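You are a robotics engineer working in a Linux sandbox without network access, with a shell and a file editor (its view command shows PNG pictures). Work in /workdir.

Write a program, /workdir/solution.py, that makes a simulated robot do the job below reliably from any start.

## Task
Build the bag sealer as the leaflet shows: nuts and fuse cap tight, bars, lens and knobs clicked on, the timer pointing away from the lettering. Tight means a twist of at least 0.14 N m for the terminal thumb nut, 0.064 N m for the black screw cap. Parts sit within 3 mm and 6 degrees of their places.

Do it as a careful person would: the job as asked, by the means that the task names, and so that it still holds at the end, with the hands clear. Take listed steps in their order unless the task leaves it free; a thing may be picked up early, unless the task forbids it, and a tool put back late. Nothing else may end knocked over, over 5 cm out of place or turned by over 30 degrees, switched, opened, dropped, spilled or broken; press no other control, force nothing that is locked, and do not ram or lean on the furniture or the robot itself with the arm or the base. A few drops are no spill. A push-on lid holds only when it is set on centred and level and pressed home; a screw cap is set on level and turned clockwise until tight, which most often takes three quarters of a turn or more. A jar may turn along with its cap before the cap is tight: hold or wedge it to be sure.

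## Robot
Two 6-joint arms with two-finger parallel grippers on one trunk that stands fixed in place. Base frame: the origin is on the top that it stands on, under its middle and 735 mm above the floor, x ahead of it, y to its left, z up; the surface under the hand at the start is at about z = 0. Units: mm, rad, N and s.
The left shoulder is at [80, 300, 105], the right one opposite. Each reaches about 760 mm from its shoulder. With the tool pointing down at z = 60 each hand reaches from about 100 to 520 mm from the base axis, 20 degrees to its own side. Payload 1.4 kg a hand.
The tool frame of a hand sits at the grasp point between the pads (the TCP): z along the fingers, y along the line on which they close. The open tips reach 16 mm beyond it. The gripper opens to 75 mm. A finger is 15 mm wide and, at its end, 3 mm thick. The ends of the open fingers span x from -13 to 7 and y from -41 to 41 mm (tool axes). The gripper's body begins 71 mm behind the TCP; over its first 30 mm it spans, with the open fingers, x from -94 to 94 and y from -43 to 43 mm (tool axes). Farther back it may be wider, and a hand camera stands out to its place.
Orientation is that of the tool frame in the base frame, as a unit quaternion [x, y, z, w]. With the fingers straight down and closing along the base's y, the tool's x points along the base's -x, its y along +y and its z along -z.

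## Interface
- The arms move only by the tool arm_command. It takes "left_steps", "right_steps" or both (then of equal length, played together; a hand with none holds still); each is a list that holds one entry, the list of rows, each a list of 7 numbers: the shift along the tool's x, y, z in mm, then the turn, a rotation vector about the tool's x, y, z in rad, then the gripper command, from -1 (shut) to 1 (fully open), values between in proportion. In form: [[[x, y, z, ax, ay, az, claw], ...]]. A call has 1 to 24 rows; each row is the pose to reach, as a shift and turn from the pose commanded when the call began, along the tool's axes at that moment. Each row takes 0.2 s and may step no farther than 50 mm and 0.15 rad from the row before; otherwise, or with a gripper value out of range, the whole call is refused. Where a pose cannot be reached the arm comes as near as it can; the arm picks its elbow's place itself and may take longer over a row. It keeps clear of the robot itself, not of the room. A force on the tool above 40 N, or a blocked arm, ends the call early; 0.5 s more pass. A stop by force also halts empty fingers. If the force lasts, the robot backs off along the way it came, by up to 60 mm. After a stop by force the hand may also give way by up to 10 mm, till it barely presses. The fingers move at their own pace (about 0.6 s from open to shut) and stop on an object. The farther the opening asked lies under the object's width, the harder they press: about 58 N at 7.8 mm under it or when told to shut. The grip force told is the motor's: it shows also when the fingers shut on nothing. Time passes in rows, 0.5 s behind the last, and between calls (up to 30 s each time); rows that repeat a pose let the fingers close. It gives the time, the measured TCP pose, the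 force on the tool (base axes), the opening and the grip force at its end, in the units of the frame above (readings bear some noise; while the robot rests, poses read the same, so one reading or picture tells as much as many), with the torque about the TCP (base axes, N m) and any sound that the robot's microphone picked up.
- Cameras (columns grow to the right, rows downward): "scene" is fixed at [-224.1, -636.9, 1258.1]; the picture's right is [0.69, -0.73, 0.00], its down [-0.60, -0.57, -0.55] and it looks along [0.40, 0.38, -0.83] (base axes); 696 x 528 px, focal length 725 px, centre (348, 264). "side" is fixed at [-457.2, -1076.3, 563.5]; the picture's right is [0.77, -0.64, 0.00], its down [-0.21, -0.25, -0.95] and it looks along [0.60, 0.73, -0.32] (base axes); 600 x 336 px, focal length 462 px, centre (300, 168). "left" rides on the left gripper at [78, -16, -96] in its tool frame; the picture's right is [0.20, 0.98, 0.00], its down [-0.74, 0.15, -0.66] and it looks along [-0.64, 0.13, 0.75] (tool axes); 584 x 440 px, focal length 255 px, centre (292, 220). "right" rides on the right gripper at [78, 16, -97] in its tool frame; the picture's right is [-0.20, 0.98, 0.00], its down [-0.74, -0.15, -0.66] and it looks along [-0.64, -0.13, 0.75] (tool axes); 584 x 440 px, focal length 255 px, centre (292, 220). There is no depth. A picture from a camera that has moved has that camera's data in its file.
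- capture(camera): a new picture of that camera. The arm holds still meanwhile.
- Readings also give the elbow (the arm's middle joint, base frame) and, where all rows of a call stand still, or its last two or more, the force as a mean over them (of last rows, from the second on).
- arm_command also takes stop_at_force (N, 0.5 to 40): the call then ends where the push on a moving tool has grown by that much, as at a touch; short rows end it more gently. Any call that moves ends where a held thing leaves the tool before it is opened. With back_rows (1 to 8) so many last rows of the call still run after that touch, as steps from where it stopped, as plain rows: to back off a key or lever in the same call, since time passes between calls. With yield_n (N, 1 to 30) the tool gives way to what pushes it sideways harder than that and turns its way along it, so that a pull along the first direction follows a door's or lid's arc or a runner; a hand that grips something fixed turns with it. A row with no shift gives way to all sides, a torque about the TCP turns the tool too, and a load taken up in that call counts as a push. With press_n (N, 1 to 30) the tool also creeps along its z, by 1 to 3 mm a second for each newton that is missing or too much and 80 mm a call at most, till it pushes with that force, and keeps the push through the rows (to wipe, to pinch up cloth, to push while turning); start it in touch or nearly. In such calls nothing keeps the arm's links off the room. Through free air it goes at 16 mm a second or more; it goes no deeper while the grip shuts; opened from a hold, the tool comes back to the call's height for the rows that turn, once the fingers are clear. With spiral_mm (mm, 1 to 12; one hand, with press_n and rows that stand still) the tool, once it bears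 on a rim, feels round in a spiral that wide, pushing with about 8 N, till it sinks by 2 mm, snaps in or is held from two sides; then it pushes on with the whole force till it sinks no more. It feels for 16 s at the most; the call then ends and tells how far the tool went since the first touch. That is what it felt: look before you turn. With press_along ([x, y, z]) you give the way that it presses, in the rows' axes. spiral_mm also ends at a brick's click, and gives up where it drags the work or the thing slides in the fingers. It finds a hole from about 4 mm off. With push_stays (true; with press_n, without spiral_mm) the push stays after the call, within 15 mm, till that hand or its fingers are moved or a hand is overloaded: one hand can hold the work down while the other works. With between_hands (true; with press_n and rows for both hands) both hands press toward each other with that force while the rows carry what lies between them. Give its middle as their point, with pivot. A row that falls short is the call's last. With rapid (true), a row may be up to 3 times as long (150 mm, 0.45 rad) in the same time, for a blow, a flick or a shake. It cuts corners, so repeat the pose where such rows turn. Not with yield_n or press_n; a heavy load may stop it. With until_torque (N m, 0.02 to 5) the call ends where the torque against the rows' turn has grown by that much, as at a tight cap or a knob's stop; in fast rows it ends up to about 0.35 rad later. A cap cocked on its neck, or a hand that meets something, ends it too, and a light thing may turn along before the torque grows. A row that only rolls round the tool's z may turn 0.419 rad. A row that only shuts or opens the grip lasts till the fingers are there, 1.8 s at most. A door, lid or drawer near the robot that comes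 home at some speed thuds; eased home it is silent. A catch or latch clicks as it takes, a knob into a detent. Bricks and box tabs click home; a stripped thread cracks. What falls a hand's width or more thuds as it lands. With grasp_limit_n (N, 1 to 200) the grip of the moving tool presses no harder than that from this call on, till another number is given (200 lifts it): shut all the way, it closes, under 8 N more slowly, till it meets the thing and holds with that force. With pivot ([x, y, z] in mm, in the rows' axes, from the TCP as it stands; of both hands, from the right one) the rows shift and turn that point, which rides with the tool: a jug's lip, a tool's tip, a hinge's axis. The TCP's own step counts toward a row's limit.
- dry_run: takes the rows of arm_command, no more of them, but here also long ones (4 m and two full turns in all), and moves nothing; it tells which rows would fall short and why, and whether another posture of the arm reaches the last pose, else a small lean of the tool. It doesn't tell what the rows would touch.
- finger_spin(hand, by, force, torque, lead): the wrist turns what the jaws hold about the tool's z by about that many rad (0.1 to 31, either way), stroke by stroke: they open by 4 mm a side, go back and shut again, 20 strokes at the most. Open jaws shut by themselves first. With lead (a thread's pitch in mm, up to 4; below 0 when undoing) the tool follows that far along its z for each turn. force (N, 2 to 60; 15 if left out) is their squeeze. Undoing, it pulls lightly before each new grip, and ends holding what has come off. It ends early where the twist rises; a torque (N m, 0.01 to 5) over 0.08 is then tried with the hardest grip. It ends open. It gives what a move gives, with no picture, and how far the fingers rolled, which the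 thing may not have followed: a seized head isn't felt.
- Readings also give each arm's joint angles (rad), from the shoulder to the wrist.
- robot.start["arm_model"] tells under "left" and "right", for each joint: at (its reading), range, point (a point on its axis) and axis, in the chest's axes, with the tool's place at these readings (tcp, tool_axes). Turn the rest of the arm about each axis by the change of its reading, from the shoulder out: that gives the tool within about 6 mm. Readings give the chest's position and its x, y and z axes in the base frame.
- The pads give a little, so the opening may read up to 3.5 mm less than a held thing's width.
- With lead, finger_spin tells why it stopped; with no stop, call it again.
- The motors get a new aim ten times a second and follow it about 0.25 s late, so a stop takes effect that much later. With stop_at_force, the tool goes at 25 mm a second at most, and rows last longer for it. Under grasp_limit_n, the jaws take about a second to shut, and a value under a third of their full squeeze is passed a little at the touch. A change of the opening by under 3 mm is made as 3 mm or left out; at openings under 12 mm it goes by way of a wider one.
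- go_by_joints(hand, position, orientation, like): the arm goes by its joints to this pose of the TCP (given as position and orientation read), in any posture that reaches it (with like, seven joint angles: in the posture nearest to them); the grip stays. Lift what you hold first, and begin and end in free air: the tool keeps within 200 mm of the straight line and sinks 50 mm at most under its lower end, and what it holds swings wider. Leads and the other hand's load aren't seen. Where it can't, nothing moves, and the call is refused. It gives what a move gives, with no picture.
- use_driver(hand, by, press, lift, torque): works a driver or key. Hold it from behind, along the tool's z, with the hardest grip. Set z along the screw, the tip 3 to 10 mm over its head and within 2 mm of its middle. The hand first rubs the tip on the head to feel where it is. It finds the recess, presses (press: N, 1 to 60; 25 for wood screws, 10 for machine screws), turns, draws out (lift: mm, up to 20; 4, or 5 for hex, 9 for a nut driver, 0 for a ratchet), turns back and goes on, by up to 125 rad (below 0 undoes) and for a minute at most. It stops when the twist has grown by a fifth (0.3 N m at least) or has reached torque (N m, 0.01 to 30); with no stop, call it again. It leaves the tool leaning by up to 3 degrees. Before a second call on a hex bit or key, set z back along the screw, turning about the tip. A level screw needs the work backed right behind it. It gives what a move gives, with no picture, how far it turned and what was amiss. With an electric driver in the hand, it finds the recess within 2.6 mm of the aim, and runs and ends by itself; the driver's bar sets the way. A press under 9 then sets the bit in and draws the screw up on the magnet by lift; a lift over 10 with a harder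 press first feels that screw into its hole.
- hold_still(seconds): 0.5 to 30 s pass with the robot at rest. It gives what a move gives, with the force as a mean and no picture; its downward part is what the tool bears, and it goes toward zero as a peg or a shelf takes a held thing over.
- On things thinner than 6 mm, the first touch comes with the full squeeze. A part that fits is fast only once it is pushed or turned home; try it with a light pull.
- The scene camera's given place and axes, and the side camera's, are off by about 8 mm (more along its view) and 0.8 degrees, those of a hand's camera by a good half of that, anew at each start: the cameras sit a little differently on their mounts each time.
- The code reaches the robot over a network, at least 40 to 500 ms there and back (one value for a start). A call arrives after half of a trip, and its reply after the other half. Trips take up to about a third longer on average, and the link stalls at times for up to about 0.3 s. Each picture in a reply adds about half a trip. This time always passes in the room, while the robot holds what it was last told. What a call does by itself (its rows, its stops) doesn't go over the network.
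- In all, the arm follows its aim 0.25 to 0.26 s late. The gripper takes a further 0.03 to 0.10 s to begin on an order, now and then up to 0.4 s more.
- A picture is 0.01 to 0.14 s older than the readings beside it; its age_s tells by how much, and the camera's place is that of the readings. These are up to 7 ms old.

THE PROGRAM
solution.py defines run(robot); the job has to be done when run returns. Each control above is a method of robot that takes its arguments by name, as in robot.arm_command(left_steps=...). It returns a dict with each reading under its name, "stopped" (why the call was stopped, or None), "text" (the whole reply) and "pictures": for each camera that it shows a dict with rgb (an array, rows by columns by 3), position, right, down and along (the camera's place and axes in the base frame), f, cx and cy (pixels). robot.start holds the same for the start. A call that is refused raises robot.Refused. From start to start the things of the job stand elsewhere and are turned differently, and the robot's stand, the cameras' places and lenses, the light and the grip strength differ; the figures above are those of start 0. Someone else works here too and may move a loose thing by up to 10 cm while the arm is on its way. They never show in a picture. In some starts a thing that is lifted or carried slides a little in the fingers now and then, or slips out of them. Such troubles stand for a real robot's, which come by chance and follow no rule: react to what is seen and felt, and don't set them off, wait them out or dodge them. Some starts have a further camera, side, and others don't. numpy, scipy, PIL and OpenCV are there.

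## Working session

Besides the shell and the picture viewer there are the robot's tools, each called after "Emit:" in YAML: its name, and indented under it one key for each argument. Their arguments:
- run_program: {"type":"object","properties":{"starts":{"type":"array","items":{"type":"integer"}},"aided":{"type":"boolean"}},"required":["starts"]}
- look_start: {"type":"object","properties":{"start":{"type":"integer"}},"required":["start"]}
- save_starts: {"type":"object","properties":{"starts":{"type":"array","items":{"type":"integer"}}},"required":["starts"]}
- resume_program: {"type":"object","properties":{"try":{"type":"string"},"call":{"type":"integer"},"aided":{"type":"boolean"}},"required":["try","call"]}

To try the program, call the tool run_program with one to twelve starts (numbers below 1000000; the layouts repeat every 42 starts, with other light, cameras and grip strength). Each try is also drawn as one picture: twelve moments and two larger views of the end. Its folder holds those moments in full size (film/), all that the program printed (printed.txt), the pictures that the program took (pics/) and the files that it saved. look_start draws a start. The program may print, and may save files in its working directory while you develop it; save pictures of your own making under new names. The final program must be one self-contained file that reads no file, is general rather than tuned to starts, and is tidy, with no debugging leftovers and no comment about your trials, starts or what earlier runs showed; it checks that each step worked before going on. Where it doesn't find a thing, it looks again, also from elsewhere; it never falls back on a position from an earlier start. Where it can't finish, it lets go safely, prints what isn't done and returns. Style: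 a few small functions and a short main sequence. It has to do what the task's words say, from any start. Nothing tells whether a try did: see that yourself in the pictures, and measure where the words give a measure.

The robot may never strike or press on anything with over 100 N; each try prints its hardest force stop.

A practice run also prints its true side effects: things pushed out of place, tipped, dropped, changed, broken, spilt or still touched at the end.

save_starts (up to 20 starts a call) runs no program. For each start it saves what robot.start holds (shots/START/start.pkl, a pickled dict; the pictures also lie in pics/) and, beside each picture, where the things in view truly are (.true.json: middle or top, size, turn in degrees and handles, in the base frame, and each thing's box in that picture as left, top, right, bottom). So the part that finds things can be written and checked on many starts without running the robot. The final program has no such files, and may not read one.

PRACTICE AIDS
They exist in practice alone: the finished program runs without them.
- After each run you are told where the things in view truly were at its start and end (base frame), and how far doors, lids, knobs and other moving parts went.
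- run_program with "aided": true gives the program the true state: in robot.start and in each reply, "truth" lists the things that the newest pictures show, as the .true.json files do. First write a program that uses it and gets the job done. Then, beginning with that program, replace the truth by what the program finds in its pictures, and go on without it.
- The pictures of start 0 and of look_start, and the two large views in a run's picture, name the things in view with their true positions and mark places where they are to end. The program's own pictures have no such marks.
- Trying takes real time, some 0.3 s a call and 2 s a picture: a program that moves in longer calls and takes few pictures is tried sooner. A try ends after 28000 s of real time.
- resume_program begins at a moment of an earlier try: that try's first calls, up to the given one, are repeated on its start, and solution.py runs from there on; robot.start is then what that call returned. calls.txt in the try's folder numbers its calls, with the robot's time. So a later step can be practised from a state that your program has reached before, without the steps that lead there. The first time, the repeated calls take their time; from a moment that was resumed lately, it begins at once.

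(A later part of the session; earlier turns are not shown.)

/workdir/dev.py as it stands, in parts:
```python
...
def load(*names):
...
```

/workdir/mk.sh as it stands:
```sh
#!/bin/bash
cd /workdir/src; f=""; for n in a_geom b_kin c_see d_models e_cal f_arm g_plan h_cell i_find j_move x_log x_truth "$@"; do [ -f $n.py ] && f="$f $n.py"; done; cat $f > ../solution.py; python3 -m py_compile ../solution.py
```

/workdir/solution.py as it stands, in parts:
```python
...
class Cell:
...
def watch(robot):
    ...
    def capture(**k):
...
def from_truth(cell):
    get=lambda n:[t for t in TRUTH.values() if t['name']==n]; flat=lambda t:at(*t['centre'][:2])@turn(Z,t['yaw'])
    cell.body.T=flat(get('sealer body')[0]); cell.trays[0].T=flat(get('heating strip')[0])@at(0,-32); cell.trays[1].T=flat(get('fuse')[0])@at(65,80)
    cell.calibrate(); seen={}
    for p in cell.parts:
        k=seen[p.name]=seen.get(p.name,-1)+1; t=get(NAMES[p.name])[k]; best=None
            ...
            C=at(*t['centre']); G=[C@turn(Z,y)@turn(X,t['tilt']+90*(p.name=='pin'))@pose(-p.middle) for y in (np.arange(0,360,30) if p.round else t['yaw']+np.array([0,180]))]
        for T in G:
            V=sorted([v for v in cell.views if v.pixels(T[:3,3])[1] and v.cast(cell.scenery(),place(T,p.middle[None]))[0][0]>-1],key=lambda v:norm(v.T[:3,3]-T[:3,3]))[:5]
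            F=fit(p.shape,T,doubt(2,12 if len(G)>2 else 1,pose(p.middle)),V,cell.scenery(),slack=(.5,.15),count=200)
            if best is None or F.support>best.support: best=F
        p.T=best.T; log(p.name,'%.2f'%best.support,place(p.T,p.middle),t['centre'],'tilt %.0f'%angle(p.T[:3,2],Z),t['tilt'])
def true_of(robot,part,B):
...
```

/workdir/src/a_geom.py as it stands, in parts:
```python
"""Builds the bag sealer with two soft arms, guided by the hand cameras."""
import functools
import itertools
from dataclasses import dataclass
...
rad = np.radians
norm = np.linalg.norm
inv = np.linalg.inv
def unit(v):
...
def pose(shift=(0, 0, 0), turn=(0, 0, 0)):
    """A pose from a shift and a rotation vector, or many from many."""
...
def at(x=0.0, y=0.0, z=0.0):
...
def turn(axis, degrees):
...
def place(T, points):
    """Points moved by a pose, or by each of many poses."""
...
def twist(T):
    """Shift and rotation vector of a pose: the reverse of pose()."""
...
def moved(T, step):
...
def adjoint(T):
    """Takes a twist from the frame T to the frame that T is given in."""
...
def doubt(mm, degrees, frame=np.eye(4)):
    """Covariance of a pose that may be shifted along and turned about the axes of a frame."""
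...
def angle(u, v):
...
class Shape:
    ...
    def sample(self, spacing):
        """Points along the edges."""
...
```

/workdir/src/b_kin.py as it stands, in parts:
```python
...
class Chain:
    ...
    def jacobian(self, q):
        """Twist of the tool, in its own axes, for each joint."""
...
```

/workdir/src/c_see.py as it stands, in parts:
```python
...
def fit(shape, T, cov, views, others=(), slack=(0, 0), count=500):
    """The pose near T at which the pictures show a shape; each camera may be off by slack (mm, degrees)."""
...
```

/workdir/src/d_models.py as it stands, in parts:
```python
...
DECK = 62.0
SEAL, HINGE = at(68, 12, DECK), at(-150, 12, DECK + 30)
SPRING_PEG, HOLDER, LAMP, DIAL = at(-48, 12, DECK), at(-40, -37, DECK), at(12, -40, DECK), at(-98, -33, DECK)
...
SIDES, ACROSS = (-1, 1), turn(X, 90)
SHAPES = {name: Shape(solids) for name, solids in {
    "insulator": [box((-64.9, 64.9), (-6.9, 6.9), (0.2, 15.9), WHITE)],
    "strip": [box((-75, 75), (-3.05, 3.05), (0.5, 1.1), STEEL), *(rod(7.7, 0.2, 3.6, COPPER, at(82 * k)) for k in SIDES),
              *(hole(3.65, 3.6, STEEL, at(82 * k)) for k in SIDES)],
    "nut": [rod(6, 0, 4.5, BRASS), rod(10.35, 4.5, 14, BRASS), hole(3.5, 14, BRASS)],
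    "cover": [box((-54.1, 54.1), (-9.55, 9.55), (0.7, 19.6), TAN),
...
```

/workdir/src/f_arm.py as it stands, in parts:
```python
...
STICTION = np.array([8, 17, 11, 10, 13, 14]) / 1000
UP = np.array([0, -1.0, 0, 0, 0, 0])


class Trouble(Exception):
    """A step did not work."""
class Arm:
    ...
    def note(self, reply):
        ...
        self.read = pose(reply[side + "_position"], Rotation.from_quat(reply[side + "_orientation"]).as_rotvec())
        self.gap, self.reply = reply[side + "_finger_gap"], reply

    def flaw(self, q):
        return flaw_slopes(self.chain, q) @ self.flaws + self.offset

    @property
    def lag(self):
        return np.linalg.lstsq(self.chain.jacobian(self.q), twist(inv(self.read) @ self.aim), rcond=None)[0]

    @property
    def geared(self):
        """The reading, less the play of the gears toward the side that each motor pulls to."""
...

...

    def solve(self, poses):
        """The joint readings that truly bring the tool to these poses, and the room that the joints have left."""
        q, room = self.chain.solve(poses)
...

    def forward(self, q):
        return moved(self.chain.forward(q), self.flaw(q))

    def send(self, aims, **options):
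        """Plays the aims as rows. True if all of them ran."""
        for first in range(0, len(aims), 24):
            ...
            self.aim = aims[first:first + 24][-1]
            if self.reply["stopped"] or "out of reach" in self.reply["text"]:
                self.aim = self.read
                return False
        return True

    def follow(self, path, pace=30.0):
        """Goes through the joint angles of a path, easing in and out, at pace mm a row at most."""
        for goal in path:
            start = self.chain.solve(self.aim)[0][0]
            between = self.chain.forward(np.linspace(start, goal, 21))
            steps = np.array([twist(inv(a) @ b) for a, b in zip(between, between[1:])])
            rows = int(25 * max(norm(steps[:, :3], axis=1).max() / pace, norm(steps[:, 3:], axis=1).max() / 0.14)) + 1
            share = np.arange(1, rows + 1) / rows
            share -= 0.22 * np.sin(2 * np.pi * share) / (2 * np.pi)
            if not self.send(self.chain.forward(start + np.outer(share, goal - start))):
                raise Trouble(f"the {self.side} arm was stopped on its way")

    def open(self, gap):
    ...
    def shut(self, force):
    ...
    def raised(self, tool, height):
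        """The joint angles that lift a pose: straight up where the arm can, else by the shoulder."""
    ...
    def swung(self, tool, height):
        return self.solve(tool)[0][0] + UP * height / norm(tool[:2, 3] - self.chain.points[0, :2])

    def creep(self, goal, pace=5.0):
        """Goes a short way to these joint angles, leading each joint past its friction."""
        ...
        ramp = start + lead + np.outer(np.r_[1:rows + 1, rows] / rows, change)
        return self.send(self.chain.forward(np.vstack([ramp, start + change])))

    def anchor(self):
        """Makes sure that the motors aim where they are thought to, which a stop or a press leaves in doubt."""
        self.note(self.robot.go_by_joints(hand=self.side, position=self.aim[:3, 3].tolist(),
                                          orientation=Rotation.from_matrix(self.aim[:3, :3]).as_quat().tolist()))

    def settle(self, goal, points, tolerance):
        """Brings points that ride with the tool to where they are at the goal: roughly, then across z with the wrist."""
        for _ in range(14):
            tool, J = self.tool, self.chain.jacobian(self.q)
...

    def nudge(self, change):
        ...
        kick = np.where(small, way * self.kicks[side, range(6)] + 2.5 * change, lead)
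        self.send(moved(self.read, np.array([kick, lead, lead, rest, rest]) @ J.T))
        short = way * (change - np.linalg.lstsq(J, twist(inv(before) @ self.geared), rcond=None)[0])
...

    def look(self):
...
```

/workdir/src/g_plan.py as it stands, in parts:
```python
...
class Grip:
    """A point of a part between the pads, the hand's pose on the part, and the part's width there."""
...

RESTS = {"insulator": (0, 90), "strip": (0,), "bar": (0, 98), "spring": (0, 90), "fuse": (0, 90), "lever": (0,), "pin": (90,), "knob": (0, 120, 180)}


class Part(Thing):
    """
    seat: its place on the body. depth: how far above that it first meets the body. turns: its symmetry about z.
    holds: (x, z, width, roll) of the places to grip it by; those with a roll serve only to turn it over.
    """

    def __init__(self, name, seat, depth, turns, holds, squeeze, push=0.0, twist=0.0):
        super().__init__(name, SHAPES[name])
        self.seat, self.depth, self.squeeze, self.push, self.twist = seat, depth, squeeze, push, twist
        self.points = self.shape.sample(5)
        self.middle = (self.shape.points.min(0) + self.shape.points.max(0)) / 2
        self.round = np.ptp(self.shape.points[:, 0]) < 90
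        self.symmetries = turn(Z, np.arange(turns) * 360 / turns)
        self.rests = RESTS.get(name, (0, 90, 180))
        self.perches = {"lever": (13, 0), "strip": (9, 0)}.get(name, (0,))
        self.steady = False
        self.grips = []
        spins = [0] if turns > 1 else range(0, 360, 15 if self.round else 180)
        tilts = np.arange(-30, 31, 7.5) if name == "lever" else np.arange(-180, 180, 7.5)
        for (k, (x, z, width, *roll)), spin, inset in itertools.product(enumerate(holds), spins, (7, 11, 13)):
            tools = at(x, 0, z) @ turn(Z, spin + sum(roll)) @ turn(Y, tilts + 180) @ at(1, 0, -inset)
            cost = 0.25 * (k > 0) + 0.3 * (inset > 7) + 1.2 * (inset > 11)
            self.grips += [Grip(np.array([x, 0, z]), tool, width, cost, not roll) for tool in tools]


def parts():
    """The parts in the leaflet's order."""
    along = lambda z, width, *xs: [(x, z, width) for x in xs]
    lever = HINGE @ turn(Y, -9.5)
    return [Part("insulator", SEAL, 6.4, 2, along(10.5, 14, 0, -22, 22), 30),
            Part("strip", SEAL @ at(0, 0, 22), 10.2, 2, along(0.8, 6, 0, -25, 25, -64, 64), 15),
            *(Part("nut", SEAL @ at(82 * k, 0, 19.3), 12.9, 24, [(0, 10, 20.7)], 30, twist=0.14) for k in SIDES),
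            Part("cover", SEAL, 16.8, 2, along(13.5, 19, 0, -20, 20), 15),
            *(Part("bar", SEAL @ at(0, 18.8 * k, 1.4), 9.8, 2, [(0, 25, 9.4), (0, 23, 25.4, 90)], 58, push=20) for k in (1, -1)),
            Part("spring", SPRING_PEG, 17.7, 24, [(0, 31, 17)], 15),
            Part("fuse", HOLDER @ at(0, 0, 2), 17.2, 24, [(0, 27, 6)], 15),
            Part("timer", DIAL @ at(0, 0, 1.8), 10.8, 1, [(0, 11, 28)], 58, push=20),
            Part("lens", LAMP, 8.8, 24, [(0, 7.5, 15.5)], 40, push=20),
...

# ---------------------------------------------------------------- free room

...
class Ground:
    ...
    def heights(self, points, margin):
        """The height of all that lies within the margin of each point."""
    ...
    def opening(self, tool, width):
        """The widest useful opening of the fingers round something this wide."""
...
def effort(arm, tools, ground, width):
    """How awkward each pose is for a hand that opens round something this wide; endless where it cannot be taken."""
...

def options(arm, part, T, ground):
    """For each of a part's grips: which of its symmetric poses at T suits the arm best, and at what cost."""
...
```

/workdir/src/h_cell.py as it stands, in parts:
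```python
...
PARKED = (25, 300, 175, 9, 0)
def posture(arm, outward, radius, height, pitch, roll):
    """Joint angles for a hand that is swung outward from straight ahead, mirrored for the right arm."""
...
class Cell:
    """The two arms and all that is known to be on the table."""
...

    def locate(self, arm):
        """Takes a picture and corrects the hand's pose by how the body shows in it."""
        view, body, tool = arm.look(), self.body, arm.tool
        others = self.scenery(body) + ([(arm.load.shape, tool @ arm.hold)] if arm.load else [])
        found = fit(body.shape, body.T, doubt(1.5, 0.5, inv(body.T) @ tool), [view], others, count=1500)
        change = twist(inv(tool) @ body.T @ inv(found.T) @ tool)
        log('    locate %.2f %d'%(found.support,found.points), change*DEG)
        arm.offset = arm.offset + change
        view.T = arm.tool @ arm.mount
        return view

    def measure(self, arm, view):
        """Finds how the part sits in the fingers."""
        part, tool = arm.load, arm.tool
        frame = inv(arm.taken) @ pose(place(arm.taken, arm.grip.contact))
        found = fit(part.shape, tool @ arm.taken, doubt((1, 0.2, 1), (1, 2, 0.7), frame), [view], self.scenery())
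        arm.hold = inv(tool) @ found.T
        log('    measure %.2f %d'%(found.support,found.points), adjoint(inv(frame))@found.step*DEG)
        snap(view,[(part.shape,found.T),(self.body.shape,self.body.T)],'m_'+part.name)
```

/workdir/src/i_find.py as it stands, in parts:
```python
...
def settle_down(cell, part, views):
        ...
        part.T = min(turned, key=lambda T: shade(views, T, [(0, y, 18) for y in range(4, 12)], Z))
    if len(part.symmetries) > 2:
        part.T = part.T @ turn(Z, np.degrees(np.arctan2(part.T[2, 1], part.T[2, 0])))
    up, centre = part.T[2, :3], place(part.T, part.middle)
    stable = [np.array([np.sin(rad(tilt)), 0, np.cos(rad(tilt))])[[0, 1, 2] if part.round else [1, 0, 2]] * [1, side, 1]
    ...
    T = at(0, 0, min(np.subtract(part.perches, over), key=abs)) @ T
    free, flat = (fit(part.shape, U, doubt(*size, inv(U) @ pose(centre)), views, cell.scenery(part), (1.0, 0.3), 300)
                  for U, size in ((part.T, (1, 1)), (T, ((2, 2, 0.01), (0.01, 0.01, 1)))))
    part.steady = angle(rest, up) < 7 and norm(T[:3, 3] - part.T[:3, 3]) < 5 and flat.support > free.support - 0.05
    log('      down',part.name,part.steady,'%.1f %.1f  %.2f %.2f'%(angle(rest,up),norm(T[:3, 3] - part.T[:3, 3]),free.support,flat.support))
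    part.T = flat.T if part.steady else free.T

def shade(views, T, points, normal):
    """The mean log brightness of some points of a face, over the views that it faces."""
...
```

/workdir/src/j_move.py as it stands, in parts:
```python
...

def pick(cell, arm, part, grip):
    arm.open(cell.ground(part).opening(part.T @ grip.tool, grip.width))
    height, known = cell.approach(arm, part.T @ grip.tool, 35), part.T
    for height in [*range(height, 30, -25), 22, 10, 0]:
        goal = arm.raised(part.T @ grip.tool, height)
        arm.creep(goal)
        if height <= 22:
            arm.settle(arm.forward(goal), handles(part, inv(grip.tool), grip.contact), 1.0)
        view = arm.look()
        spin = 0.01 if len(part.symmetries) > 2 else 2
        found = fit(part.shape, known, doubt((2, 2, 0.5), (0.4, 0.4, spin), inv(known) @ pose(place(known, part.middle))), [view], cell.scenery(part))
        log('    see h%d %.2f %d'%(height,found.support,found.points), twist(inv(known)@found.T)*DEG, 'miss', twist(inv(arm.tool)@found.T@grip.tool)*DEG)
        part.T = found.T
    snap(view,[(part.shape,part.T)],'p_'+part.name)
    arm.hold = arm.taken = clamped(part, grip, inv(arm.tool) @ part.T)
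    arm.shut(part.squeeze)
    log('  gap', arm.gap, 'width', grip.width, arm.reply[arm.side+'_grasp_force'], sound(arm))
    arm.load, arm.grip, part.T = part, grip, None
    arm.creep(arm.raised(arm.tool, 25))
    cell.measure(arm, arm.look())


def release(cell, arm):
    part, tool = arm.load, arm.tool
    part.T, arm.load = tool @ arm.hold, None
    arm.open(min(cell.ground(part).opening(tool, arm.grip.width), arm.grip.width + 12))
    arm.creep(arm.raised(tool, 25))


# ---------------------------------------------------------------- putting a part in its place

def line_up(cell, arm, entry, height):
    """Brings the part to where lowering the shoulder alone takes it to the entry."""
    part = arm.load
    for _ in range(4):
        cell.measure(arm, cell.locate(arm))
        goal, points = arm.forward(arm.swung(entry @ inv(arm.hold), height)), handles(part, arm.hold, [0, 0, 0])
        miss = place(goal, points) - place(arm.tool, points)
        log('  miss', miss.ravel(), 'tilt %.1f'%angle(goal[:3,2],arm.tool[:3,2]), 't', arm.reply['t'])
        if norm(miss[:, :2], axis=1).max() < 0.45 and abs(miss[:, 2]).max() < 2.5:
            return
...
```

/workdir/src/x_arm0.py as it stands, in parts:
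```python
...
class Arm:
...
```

```bash
cd /workdir
python3 - <<'EOF'
import re
p='/workdir/src/f_arm.py'; s=open(p).read()
s=s.replace('''UP = np.array([0, -1.0, 0, 0, 0, 0])
''','''STIFFNESS = np.array([80, 80, 80, 10, 10, 10]) * 1000
UP = np.array([0, -1.0, 0, 0, 0, 0])
''')
s=s.replace('''    def solve(self, poses):
        """The joint readings''','''    @property
    def held(self):
        return self.tool @ self.hold

    def solve(self, poses):
        """The joint readings''')
s=s.replace('''    def forward(self, q):
        return moved''','''    def joints(self, tool):
        return self.solve(tool)[0][0]

    def forward(self, q):
        return moved''')
s=s.replace('''            if self.reply["stopped"] or "out of reach" in self.reply["text"]:
                self.aim = self.read
                return False
        return True
''','''            if self.reply["stopped"] or "out of reach" in self.reply["text"]:
                self.aim, why = self.read, self.reply["stopped"] or "out of reach"
                self.anchor()
                raise Trouble(f"the {self.side} arm was stopped: {why}")

    def play(self, path, **options):
        """Aims at these joint angles in turn, with rows put in between where a step is too long for one."""
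        rows = [self.chain.solve(self.aim)[0][0]]
        for goal in path:
            step = twist(inv(self.chain.forward(rows[-1])) @ self.chain.forward(goal))
            rows += list(np.linspace(rows[-1], goal, int(max(norm(step[:3]) / 40, norm(step[3:]) / 0.145)) + 2)[1:])
        self.send(self.chain.forward(np.array(rows[1:])), **options)
''')
s=s.replace('''"""Plays the aims as rows. True if all of them ran."""''','''"""Plays the aims as rows."""''')
s=s.replace('''            if not self.send(self.chain.forward(start + np.outer(share, goal - start))):
                raise Trouble(f"the {self.side} arm was stopped on its way")
''','''            self.play(start + np.outer(share, goal - start))

    def trace(self, path):
        """Runs through joint angles that lie close together, leading each joint past its friction."""
        self.play(np.vstack([path + STICTION * np.tanh(np.gradient(path, axis=0) / 0.003), path[-1]]))
''')
s=s.replace("return self.solve(tool)[0][0] + UP","return self.joints(tool) + UP")
s=s.replace("        return self.send(self.chain.forward(np.vstack([ramp, start + change])))\n",'''        self.play(np.vstack([ramp, start + change]))

    def strain(self, force, torque=(0, 0, 0)):
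        """How far beyond their places the motors must aim for the fingertips to exert a force and a torque."""
        force, torque = np.array([force, torque]) @ self.tool[:3, :3]
        return self.chain.jacobian(self.q).T @ np.r_[force, torque + np.cross(8 * Z, force)] / STIFFNESS

    def bear(self, strains):
        self.play(self.chain.solve(self.read)[0] + strains)
''')
s=s.replace("        self.send(moved(self.read, np.array([kick, lead, lead, rest, rest]) @ J.T))","        self.bear(np.array([kick, lead, lead, rest, rest]))")
s=s.replace('''        self.note(self.robot.go_by_joints(hand=self.side, position=self.aim[:3, 3].tolist(),
                                          orientation=Rotation.from_matrix(self.aim[:3, :3]).as_quat().tolist()))''','''        with contextlib.suppress(self.robot.Refused):
            self.note(self.robot.go_by_joints(hand=self.side, position=self.aim[:3, 3].tolist(),
                                              orientation=Rotation.from_matrix(self.aim[:3, :3]).as_quat().tolist()))''')
s=s.replace("        self.gap, self.reply = reply[side + \"_finger_gap\"], reply\n","        self.gap, self.reply = reply[side + \"_finger_gap\"], reply\n        heard(self)\n")
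s=s.replace("for _ in range(14):","for _ in range(10):")
open(p,'w').write(s)
p='/workdir/src/a_geom.py'; s=open(p).read(); s=s.replace("import functools\n","import contextlib\nimport functools\n"); open(p,'w').write(s)

p='/workdir/src/g_plan.py'; s=open(p).read()
a=s.index('RESTS = {'); b=s.index('# ---------------------------------------------------------------- free room')
s=s[:a]+'''RESTS = {"insulator": (0, 90), "strip": (0,), "bar": (0, 98), "spring": (0, 90), "fuse": (0, 90), "lever": (0,), "pin": (90,), "knob": (0, 120, 180)}
TILTS = np.arange(-180, 180, 7.5)


class Part(Thing):
    """
    seat: its place on the body. depth: how far above that it first meets the body. stop: how far above it the
    sliding ends. turns: its symmetry about z. holds: (x, z, width, roll) of the places to grip it by; those with
    a roll serve only to turn it over. twist: the torque that makes it tight.
    """

    def __init__(self, name, seat, depth, stop, turns, holds, squeeze, clicks=False, twist=0.0):
        super().__init__(name, SHAPES[name])
        self.seat, self.depth, self.stop, self.squeeze, self.clicks, self.twist = seat, depth, stop, squeeze, clicks, twist
        self.points = self.shape.sample(5)
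        self.middle = (self.shape.points.min(0) + self.shape.points.max(0)) / 2
        self.round = np.ptp(self.shape.points[:, 0]) < 90
        self.symmetries = turn(Z, np.arange(turns) * 360 / turns)
        self.rests = RESTS.get(name, (0, 90, 180))
        self.perches = {"lever": (13, 0), "strip": (9, 0)}.get(name, (0,))
        self.steady = self.done = False
        self.grips = []
        spins = [0] if turns > 1 else range(0, 360, 15 if self.round else 180)
        for (k, (x, z, width, *roll)), spin, inset in itertools.product(enumerate(holds), spins, (7, 11, 13)):
            tools = at(x, 0, z) @ turn(Z, spin + sum(roll)) @ turn(Y, TILTS + 180) @ at(1, 0, -inset)
            cost = 0.25 * (k > 0) + 0.3 * (inset > 7) + 1.2 * (inset > 11)
            self.grips += [Grip(np.array([x, 0, z]), tool, width, cost, not roll) for tool in tools]


def parts():
    """The parts in the leaflet's order."""
    along = lambda z, width, *xs: [(x, z, width) for x in xs]
    return [Part("insulator", SEAL, 6.4, 0, 2, along(10.5, 14, 0, -22, 22), 30),
            Part("strip", SEAL @ at(0, 0, 15.7), 16.5, 6.3, 2, along(0.8, 6, 0, -25, 25, -64, 64), 15),
            *(Part("nut", SEAL @ at(82 * k, 0, 19.3), 12.9, 6, 24, [(0, 10, 20.7)], 30, twist=0.14) for k in SIDES),
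            Part("cover", SEAL, 16.8, 0, 2, along(13.5, 19, 0, -20, 20), 15),
            *(Part("bar", SEAL @ at(0, 18.8 * k, 1.4), 9.8, 5, 2, [(0, 25, 9.4), (0, 23, 25.4, 90)], 58, True) for k in (1, -1)),
            Part("spring", SPRING_PEG, 17.7, 0, 24, [(0, 31, 17)], 15),
            Part("fuse", HOLDER @ at(0, 0, 2), 17.2, 0, 24, [(0, 27, 6)], 15),
            Part("timer", DIAL @ at(0, 0, 1.8), 10.8, 6, 1, [(0, 11, 28)], 58, True),
            Part("lens", LAMP, 8.8, 4.5, 24, [(0, 7.5, 15.5)], 40, True),
            Part("cap", HOLDER @ at(0, 0, 5.2), 14, 8, 24, [(0, 20, 23)], 30, twist=0.064),
            Part("lever", HINGE @ turn(Y, -9.5), 25, 0, 1, along(3.5, 25.4, 60, 40, 85), 58),
            Part("pin", HINGE @ at(0, -19.6) @ ACROSS, 46, 8, 24, [(0, 11, 17.4)], 58, True),
            Part("knob", HINGE @ turn(Y, -9.5) @ at(262, 0, 10.5), 12, 7, 24, [(0, 26, 39)], 58, True)]


'''+s[b:]
a=s.index('def options(')
s=s[:a]+'''def options(arms, part, ground, *places):
    """For each arm and grip: which of the part's symmetric poses suits best at all of these places, and its cost."""
    tools = part.symmetries @ np.array([grip.tool for grip in part.grips])[:, None]
    widths, cost = np.array([grip.width for grip in part.grips]), np.zeros((2, *tools.shape[:2]))
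    for (k, arm), T, width in itertools.product(enumerate(arms), places, set(widths)):
        cost[k, widths == width] += effort(arm, T @ tools[widths == width], ground, width) / len(places)
    return places[0] @ part.symmetries[cost.argmin(2)], cost.min(2) + [grip.cost for grip in part.grips]


def resting_places(cell, part, ground):
    """Poses in which a part may be laid down for a new grip, on free and level spots all over the table."""
    tilts = [tilt for tilt in part.rests if tilt in (0, 90) and (part.name, tilt) != ("fuse", 0)]
    yaws = lambda tilt: range(0, 360, 30) if tilt or len(part.symmetries) == 1 else range(0, 180, 180 if part.round else 30)
    ways = [turn(Z, yaw) @ turn(X, tilt) @ pose(-part.middle) for tilt in tilts for yaw in yaws(tilt)]
    shifts = np.array(sorted(itertools.product(range(-48, 49, 12), range(-72, 73, 24), [0]), key=norm))
    for way, x, y in itertools.product(ways, (190, 290, 390), (-330, -160, 0, 160, 330)):
        spots, points = shifts + [x, y, 0], place(way, part.points)
        under, level = spots[:, None] + points * [1.3, 1.3, 0], cell.level(spots)
        free = (cell.level(under) == level[:, None]).all(1) & (ground.heights(under, 10).max(1) < level + 2)
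        free &= (level < DECK) | (way[2, 2] > 0.9)
        for k in np.flatnonzero(free)[:1]:
            yield at(*spots[k, :2], level[k] - points[:, 2].min()) @ way


def plan(cell, part):
    """The first move on the cheapest way to the seat: arm, grip, the part's pose as taken and as put, and whether that is the seat."""
    ground, seat = cell.ground(part), cell.body.T @ part.seat
    starts, taking = options(cell.arms, part, ground, part.T)
    ends, seating = options(cell.arms, part, ground, *(seat @ at(0, 0, h) for h in (0 if part.clicks else part.stop, part.depth + 3)))
    onward = seating = seating + np.where([grip.final for grip in part.grips], 0, np.inf)
    spots = [options(cell.arms, part, ground, T) for T in resting_places(cell, part, ground)] if (taking + seating).min() > 7 else []
    if spots:
        poses, costs = map(np.array, zip(*spots))
        slants = np.arange(-3, 4)
        putting = np.array([np.roll(costs.reshape(len(spots), 2, -1, len(TILTS)), -k, 3).reshape(costs.shape) + abs(k) ** 3 / 8 for k in slants])
        for _ in range(3):
            via = putting + 4 + (costs + onward).min((1, 2))[:, None, None]
            onward = np.minimum(seating, via.min((0, 1)))
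    k, g = np.unravel_index((taking + onward).argmin(), taking.shape)
    log('plan',part.name,cell.arms[k].side,'take %.1f on %.1f direct %.1f'%(taking[k,g],onward[k,g],(taking+seating).min()),'spots',len(spots),'contact',part.grips[g].contact,'tilt',TILTS[g%len(TILTS)],'inset %.0f'%(inv(part.grips[g].tool)@np.r_[part.grips[g].contact,1])[2])
    if not np.isfinite(taking + onward)[k, g]:
        raise Trouble(f"no hand can get the {part.name} to its place")
    if seating[k, g] <= onward[k, g]:
        return cell.arms[k], part.grips[g], starts[k, g], ends[k, g], True
    slant, spot = np.unravel_index(via[:, :, k, g].argmin(), via.shape[:2])
    other = g - g % len(TILTS) + (g + slants[slant]) % len(TILTS)
    return cell.arms[k], part.grips[g], starts[k, g], poses[spot, k, other] @ part.grips[other].tool @ inv(part.grips[g].tool), False


def best_stroke(cell, part):
    """The arm, and the longest clockwise run of its hand's poses round a part that is to be screwed down."""
    ground, runs = cell.ground(part), []
    for arm, grip in itertools.product(cell.arms, part.grips[:2 * len(TILTS)]):
        tools = cell.body.T @ part.seat @ turn(Z, -np.arange(0, 720, 7.5)) @ grip.tool
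        cost = np.tile(effort(arm, tools[:48], ground, grip.width + 6), 2)
        for good, run in itertools.groupby(range(96), key=lambda k: cost[k] < 6):
            run = list(run)[:24]
            if good:
                runs.append((len(run) - 3 * (cost[run].mean() + 5 * grip.cost), arm, grip, tools[run]))
    if not runs or len(max(runs, key=lambda run: run[0])[3]) < 4:
        raise Trouble(f"no hand can turn the {part.name}")
    return max(runs, key=lambda run: run[0])[1:]
'''
open(p,'w').write(s)

p='/workdir/src/h_cell.py'; s=open(p).read()
a=s.index('    def locate(self, arm):')
s=s[:a]+'''    def locate(self, arm):
        """Takes a picture and corrects the hand's pose by how the body shows in it."""
        view, body, tool = arm.look(), self.body, arm.tool
        others = self.scenery(body) + ([(arm.load.shape, arm.held)] if arm.load else [])
        fits = (fit(body.shape, body.T, doubt(size, size / 3, inv(body.T) @ tool), [view], others, count=1500) for size in (1.5, 5))
        found = next((found for found in fits if found.support > 0.35), None)
        if not found:
            snap(view,[(body.shape,body.T)],'lost')
            raise Trouble("the body is not where it was")
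        change = twist(inv(tool) @ body.T @ inv(found.T) @ tool)
        log('    locate %.2f'%(found.support), change*DEG)
        arm.offset = arm.offset + change
        view.T = arm.tool @ arm.mount
        return view

    def measure(self, arm, view):
        """Finds how the part sits in the fingers, also if it has slid in them."""
        part, tool = arm.load, arm.tool
        if abs(arm.gap - arm.grip.width + 1) > 3:
            raise Trouble(f"the {part.name} is not well in the fingers")
        frame = inv(arm.taken) @ pose(place(arm.taken, arm.grip.contact))
        found, slid = (fit(part.shape, tool @ arm.taken, doubt((mm, 0.2, mm), (1, degrees, 0.7), frame), [view], self.scenery())
                       for mm, degrees in ((1, 2), (4, 10)))
        log('    measure %.2f %.2f'%(found.support,slid.support), adjoint(inv(frame))@found.step*DEG, adjoint(inv(frame))@slid.step*DEG if slid.support>found.support+.03 else '')
        if slid.support > found.support + 0.08:
            found, arm.taken = slid, inv(tool) @ slid.T
        arm.hold = inv(tool) @ found.T
        snap(view,[(part.shape,found.T),(self.body.shape,self.body.T)],'m_'+part.name)
'''
open(p,'w').write(s)

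p='/workdir/src/j_move.py'; s=open(p).read()
a=s.index('def pick(')
s=s[:a]+'''def pick(cell, arm, part, grip):
    """Comes down on a part step by step, looking at it after each, grips it and lifts it."""
    ground, known, views = cell.ground(part), part.T, []
    arm.open(ground.opening(known @ grip.tool, grip.width))
    top = cell.approach(arm, known @ grip.tool, 40)
    lean, spin = 0.5 if part.steady else 4, 0.01 if len(part.symmetries) > 2 else 2
    cov = doubt((3, 3, 2), (lean, lean, spin), inv(known) @ pose(place(known, part.middle)))
    for height in [*range(top, 30, -25), 14, 0]:
        goal = arm.raised(part.T @ grip.tool, height)
        arm.creep(goal)
        if height < 30:
            arm.settle(arm.forward(goal), handles(part, inv(grip.tool), grip.contact), 1.2)
        views.append(arm.look())
        found = fit(part.shape, known, cov, views, cell.scenery(part), (0.3, 0.1), 300)
        part.T = moved(known, found.steps[-1])
        log('    see h%d'%height,np.array(found.supports), twist(inv(known)@part.T)*DEG, 'miss', twist(inv(arm.tool)@part.T@grip.tool)*DEG)
        snap(views[-1],[(part.shape,part.T)],'p_'+part.name)
        if found.support < 0.3:
            raise Trouble(f"the {part.name} is not where it was")
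    arm.hold = arm.taken = clamped(part, grip, inv(arm.tool) @ part.T)
    arm.shut(part.squeeze)
    log('  gap', arm.gap, 'width', grip.width, arm.reply[arm.side+'_grasp_force'])
    if abs(arm.gap - grip.width + 1) > 2.5:
        arm.open(grip.width + 10)
        raise Trouble(f"the fingers did not shut on the {part.name} alone")
    arm.load, arm.grip, part.T = part, grip, None
    arm.creep(arm.raised(arm.tool, 25))
    cell.measure(arm, arm.look())


def release(cell, arm):
    part, tool = arm.load, arm.tool
    part.T, arm.load = arm.held, None
    arm.open(min(cell.ground(part).opening(tool, arm.grip.width), arm.grip.width + 12))
    arm.creep(arm.raised(tool, 25))


def set_down(cell, arm, T):
    """Lays the part down in about this pose, which may be a little aslant, and lets it go."""
    part, tool = arm.load, T @ arm.grip.tool
    top = cell.approach(arm, tool, 25)
    cell.measure(arm, arm.look())
    points = place(tool @ arm.hold, part.points)
    for height in (*range(top, 10, -20), -2):
        arm.creep(arm.raised(at(0, 0, cell.level(points.mean(0)) - points[:, 2].min()) @ tool, height), 3)
    release(cell, arm)
    part.T, part.steady = laid_flat(cell, part, part.T), True


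# ---------------------------------------------------------------- putting a part in its place

def above(arm, seat):
    """How far the held part still is from its seat, along the way in."""
    return place(inv(seat) @ arm.held, arm.load.middle)[2] - arm.load.middle[2]


def before(arm, entry, distance):
    """The joint angles that hold the part this far before its entry; from above, those that differ in the shoulder alone."""
    if entry[2, 2] > 0.9:
        return (arm.swung if distance < 10 else arm.raised)(entry @ inv(arm.hold), distance)
    return arm.raised(entry @ at(0, 0, min(distance, 8)) @ inv(arm.hold), max(distance - 8, 0))


def line_up(cell, arm, entry, tolerance):
    """Brings the part to 5 mm before its entry, till the picture shows it there."""
    for _ in range(4):
        cell.measure(arm, cell.locate(arm))
        goal, points = arm.forward(before(arm, entry, 5)), handles(arm.load, arm.hold, arm.load.shape.points[:, 2].min() * Z)
        miss = place(goal, points) - place(arm.tool, points)
        log('  miss', miss.ravel(), 'tilt %.1f'%angle(goal[:3,2],arm.tool[:3,2]), 't', arm.reply['t'])
        if norm(miss[:, :2], axis=1).max() < tolerance and abs(miss[:, 2]).max() < 2.5:
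            return
        arm.settle(goal, points, 0.7 * tolerance)


def lower(arm, height):
    """Lowers the hand by the shoulder alone, so that friction keeps the other joints where they are."""
    aim, q = arm.chain.solve(np.array([arm.aim, arm.read]))[0]
    rows = int(height / 2) + 1
    path = np.tile(aim, (rows, 1))
    path[:, 1] = q[1] + STICTION[1] + np.arange(1, rows + 1) / rows * height / norm(arm.read[:2, 3] - arm.chain.points[0, :2])
    arm.play(path)


def stir(arm, seat, force):
    """Leans on the part lightly and pushes it round in a circle, so that it finds its way."""
    across, along, way = seat[:3, :3].T * [[force], [force], [-4]]
    rock = seat[:3, 2] * 100 * force * (not arm.load.round)
    arm.bear([arm.strain(way + np.cos(a) * across + np.sin(a) * along, np.sin(1.5 * a) * rock) for a in np.arange(20) * np.pi / 5]
             + [arm.strain(way)] * 2)


def slide_in(arm, seat):
    """Feeds the part toward its seat, stirring it where it catches. True if it gets to its stop."""
    part, forces = arm.load, [1.5, 2.2, 3.0]
    while (left := above(arm, seat) - part.stop) > 1.2:
        step = min(left + 0.5, 6)
        arm.creep(arm.joints(pose(-step * seat[:3, 2]) @ arm.tool), 2.5)
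        state(arm,seat,'  slid')
        if left - (above(arm, seat) - part.stop) < 0.35 * step:
            if not forces:
                return False
            stir(arm, seat, forces.pop(0))
            state(arm,seat,'  stirred')
    return True


def insert(cell, arm, seat):
    """Brings the held part over its seat and slides it in."""
    part, upright = arm.load, seat[2, 2] > 0.9
    entry = seat @ at(0, 0, part.depth)
    top = cell.approach(arm, entry @ at(0, 0, 0 if upright else 8) @ inv(arm.hold), 25)
    cell.measure(arm, cell.locate(arm))
    for distance in range(top, 15, -20):
        arm.creep(before(arm, entry, distance))
    for _ in range(3):
        arm.creep(before(arm, entry, 6))
        line_up(cell, arm, entry, 0.45 if part.name in ("insulator", "lever") else 0.8)
        state(arm,seat,'  lined')
        if upright:
            lower(arm, above(arm, entry) + 4)
            state(arm,seat,'  lowered')
        if slide_in(arm, seat):
            return
        truth_log(cell,arm,part)
    raise Trouble(f"the {part.name} does not go in")


def relax(arm):
    for _ in range(2):
        arm.bear(np.zeros((2, 6)))


def push_home(arm, seat):
    """Pushes the part harder and harder till it clicks."""
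    for force in (6, 10, 14, 18, 22, 26, 30, 33):
        strain = arm.strain(-force * seat[:3, 2])
        arm.bear([(arm.lag + strain) / 2, strain, strain, strain])
        state(arm,seat,'  push %d'%force)
        if "click" in arm.reply["text"]:
            break
    relax(arm)
    state(arm,seat,'  relaxed')


# ---------------------------------------------------------------- screwing

def tighten(cell, part):
    """Turns a nut or cap clockwise, stroke by stroke with a grip that slips when it is tight."""
    arm, grip, tools = best_stroke(cell, part)
    log('stroke',arm.side,len(tools)*7.5,'lean %.0f'%angle(tools[0,:3,2],-Z))
    arm.open(grip.width + 14)
    top = cell.approach(arm, tools[0], 25)
    cell.locate(arm)
    for height in (*range(top, 10, -20), 0):
        arm.creep(arm.raised(tools[0], height))
    for k in range(30):
        cell.locate(arm); truth_log(cell,arm,part)
        arm.settle(tools[0], place(inv(grip.tool), grip.contact[None]), 1.5)
        arm.shut(10 if part.twist>.1 else 6)
        path = arm.solve(tools)[0]
        arm.trace(path + arm.strain(-2 * Z))
        r=arm.reply; log('  stroke',k,'gap',arm.gap,r[arm.side+'_grasp_force'],'torque',r[arm.side+'_wrist_torque'],'F',r[arm.side+'_wrist_force'],'lag',arm.lag*1000,'t',r['t'])
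        arm.open(grip.width + 14)
        arm.trace(path[::-1])
        if screw_done(part,k): break
    arm.creep(arm.raised(arm.tool, 25))
'''
open(p,'w').write(s)

p='/workdir/src/i_find.py'; s=open(p).read()
a=s.index("    up, centre = part.T[2, :3]"); b=s.index("    free, flat = ")
s=s[:a]+"    T, centre = laid_flat(cell, part, part.T), place(part.T, part.middle)\n"+s[b:]
s=s.replace("part.steady = angle(rest, up) < 7","part.steady = angle(T[2, :3], part.T[2, :3]) < 7").replace("%(angle(rest,up),","%(angle(T[2, :3], part.T[2, :3]),")
s=s.replace('''def shade(''','''def laid_flat(cell, part, T):
    """The nearest pose in which a part rests on what is under it."""
    if len(part.symmetries) > 2:
        T = T @ turn(Z, np.degrees(np.arctan2(T[2, 1], T[2, 0])))
    centre = place(T, part.middle)
    ups = [np.array([np.sin(rad(tilt)), 0, np.cos(rad(tilt))])[[0, 1, 2] if part.round else [1, 0, 2]] * [1, side, 1]
           for tilt in part.rests for side in SIDES]
    up = T[:3, :3] @ max(ups, key=lambda up: up @ T[2, :3])
    T = pose(centre, unit(np.cross(up, Z)) * rad(angle(up, Z))) @ pose(-centre) @ T
    over = place(T, part.shape.points)[:, 2].min() - cell.level(centre)
    return at(0, 0, min(np.subtract(part.perches, over), key=abs)) @ T


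def shade(''')
s=s.replace('''    if len(part.symmetries) > 2:
        part.T = part.T @ turn(Z, np.degrees(np.arctan2(part.T[2, 1], part.T[2, 0])))
''','')
open(p,'w').write(s)
EOF
cat > src/x_log.py <<'EOF'
import pickle,time,re,traceback
LOG=open('log.txt','w')
np.set_printoptions(suppress=True,linewidth=200,precision=1)
def log(*a): print(*a,file=LOG,flush=True)
DEG=np.r_[1,1,1,57.3,57.3,57.3]
SNAPS=[0]
def snap(view,items,name):
    SNAPS[0]+=1
    pickle.dump(dict(rgb=cv2.imencode('.jpg',np.clip(view.rgb,0,255).astype(np.uint8)[...,::-1],[1,95])[1],T=view.T,items=[([k for k,s in SHAPES.items() if s is sh] or ['body'])[0:1]+[T] for sh,T in items],gap=view.arm.gap,mount=view.arm.mount),open('s%03d_%s.pkl'%(SNAPS[0],name),'wb'))
def sound(arm):
    return ' | '.join(l for l in arm.reply['text'].split('\n') if l and not re.match(r'(t:|left_|right_|chest|(left|right) joints allow)',l))
def heard(arm):
    if sound(arm) and arm.reply['t']>0: log('      >>',sound(arm)[:200],[k for k in arm.reply if not re.match(r'(t$|left|right|chest|stopped|text|pictures|truth)',k)])
def state(arm,seat,tag):
    D=inv(seat)@arm.held
    log(tag,D[:3,3],'tilt %.1f'%angle(D[:3,2],Z),'' if len(arm.load.symmetries)>2 else 'yaw %.1f'%np.degrees(np.arctan2(D[1,0],D[0,0])),'F',np.array(arm.reply[arm.side+'_wrist_force'])@seat[:3,:3],'gap',arm.gap)
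def truth_log(cell,arm,part): pass
EOF
python3 - <<'EOF'
p='/workdir/src/x_truth.py'; s=open(p).read()
a=s.index("    cell.body.T=flat("); b=s.index("    for p in cell.parts:")
s=s[:a]+"    find_furniture(cell); seen={}; SH=cell.body.T@inv(flat(get('sealer body')[0])); SH=at(*(cell.body.T-flat(get('sealer body')[0]))[:3,3])\n"+s[b:]
s=s.replace("        for T in G:\n","        for T in G:\n            T=SH@T\n").replace("doubt(2,12 if","doubt(3,12 if")
s=s.replace("        p.T=best.T; log(","        p.T=best.T; p.steady=t['tilt']<2; p.T=laid_flat(cell,p,p.T) if p.steady and p.name!='fuse' else p.T\n        if p.name=='lever': cell.rest.T=p.T\n        if p.name=='cap': settle_down(cell,p,facing(cell.views,p.T@pose(p.middle),cell.scenery(p),6))\n        log(")
s+='''def truth_log(cell,arm,part):
    arm.robot.capture(camera=arm.side); LAST[0]=r=true_of(arm.robot,part,cell.body.T); log('  TRUE',part.name,r)
LAST=[None]
'''
open(p,'w').write(s)
EOF
cat > src/e6.py <<'EOF'
HIST=[]
def screw_done(part,k):
    if k==0: HIST.clear()
    HIST.append(None if LAST[0] is None else LAST[0][2])
    return len(HIST)>3 and None not in HIST[-3:] and abs(HIST[-1]-HIST[-3])<10
def run(robot):
    watch(robot); cell=Cell(robot); cell.survey(); from_truth(cell); log('t',cell.arms[0].reply['t'],'cpu',time.process_time())
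    for part in cell.parts:
        try:
            log('==',part.name,'t',max(a.reply['t'] for a in cell.arms),'cpu %.0f'%time.process_time()); final=False
            while not final:
                arm,grip,part.T,goal,final=plan(cell,part)
                pick(cell,arm,part,grip)
                if not final: set_down(cell,arm,goal); truth_log(cell,arm,part)
            insert(cell,arm,goal); truth_log(cell,arm,part)
            if part.name=='knob':
                H=cell.body.T@HINGE; tool=arm.tool
                arm.trace(arm.solve(H@turn(Y,np.linspace(0,9.5,10))@inv(H)@tool)[0]); goal=H@turn(Y,9.5)@inv(H)@goal; state(arm,goal,'  swung'); truth_log(cell,arm,part)
            if part.clicks: push_home(arm,goal); truth_log(cell,arm,part)
            release(cell,arm); part.T=cell.body.T@part.seat
            if part.twist: tighten(cell,part)
            v=arm.look(); snap(v,[(part.shape,part.T)],'r_'+part.name); truth_log(cell,arm,part)
        except Trouble as e:
            log('TROUBLE',e)
            for arm in cell.arms:
                if arm.load: release(cell,arm)
                arm.creep(arm.raised(arm.tool,40))
    for arm in cell.arms: cell.travel(arm,posture(arm,*PARKED))
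    log('end cpu',time.process_time())
EOF
./mk.sh e6; sed -n 1,200p src/x_truth.py | head -30
```

```text
NAMES={'insulator':'white insulator bar','strip':'heating strip','nut':'terminal thumb nut','cover':'brown non-stick cover','bar':'clamp bar','spring':'return spring','fuse':'fuse','timer':'white timer knob','lens':'orange lamp lens','cap':'black screw cap','lever':'sealer arm','pin':'red hinge pin','knob':'black push knob'}
def guess(part,t,sign=1):
    C=at(*t['centre'])@turn(Z,t['yaw'])
    R=turn(X,90+sign*t['tilt']) if part.name=='pin' else turn(X,sign*t['tilt'])
    return C@R@pose(-part.middle)
TRUTH={}
def watch(robot):
    cap=robot.capture
    def take(T):
        for t in T: TRUTH[(t['name'],round(t['centre'][0]/8),round(t['centre'][1]/8))]=t
    take(robot.start['truth'])
    def capture(**k):
        r=cap(**k); take(r.get('truth',[])); robot.truth=r.get('truth',[]); return r
    robot.capture=capture
def from_truth(cell):
    get=lambda n:[t for t in TRUTH.values() if t['name']==n]; flat=lambda t:at(*t['centre'][:2])@turn(Z,t['yaw'])
    find_furniture(cell); seen={}; SH=cell.body.T@inv(flat(get('sealer body')[0])); SH=at(*(cell.body.T-flat(get('sealer body')[0]))[:3,3])
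    for p in cell.parts:
        k=seen[p.name]=seen.get(p.name,-1)+1; t=get(NAMES[p.name])[k]; best=None
        G=[guess(p,t)]
        if t['tilt']>2 or p.name=='pin':
            C=at(*t['centre']); G=[C@turn(Z,y)@turn(X,t['tilt']+90*(p.name=='pin'))@pose(-p.middle) for y in (np.arange(0,360,30) if p.round else t['yaw']+np.array([0,180]))]
        for T in G:
            T=SH@T
            V=sorted([v for v in cell.views if v.pixels(T[:3,3])[1] and v.cast(cell.scenery(),place(T,p.middle[None]))[0][0]>-1],key=lambda v:norm(v.T[:3,3]-T[:3,3]))[:5]
            F=fit(p.shape,T,doubt(3,12 if len(G)>2 else 1,pose(p.middle)),V,cell.scenery(),slack=(.5,.15),count=200)
            if best is None or F.support>best.support: best=F
        p.T=best.T; p.steady=t['tilt']<2; p.T=laid_flat(cell,p,p.T) if p.steady and p.name!='fuse' else p.T
        if p.name=='lever': cell.rest.T=p.T
        if p.name=='cap': settle_down(cell,p,facing(cell.views,p.T@pose(p.middle),cell.scenery(p),6))
```

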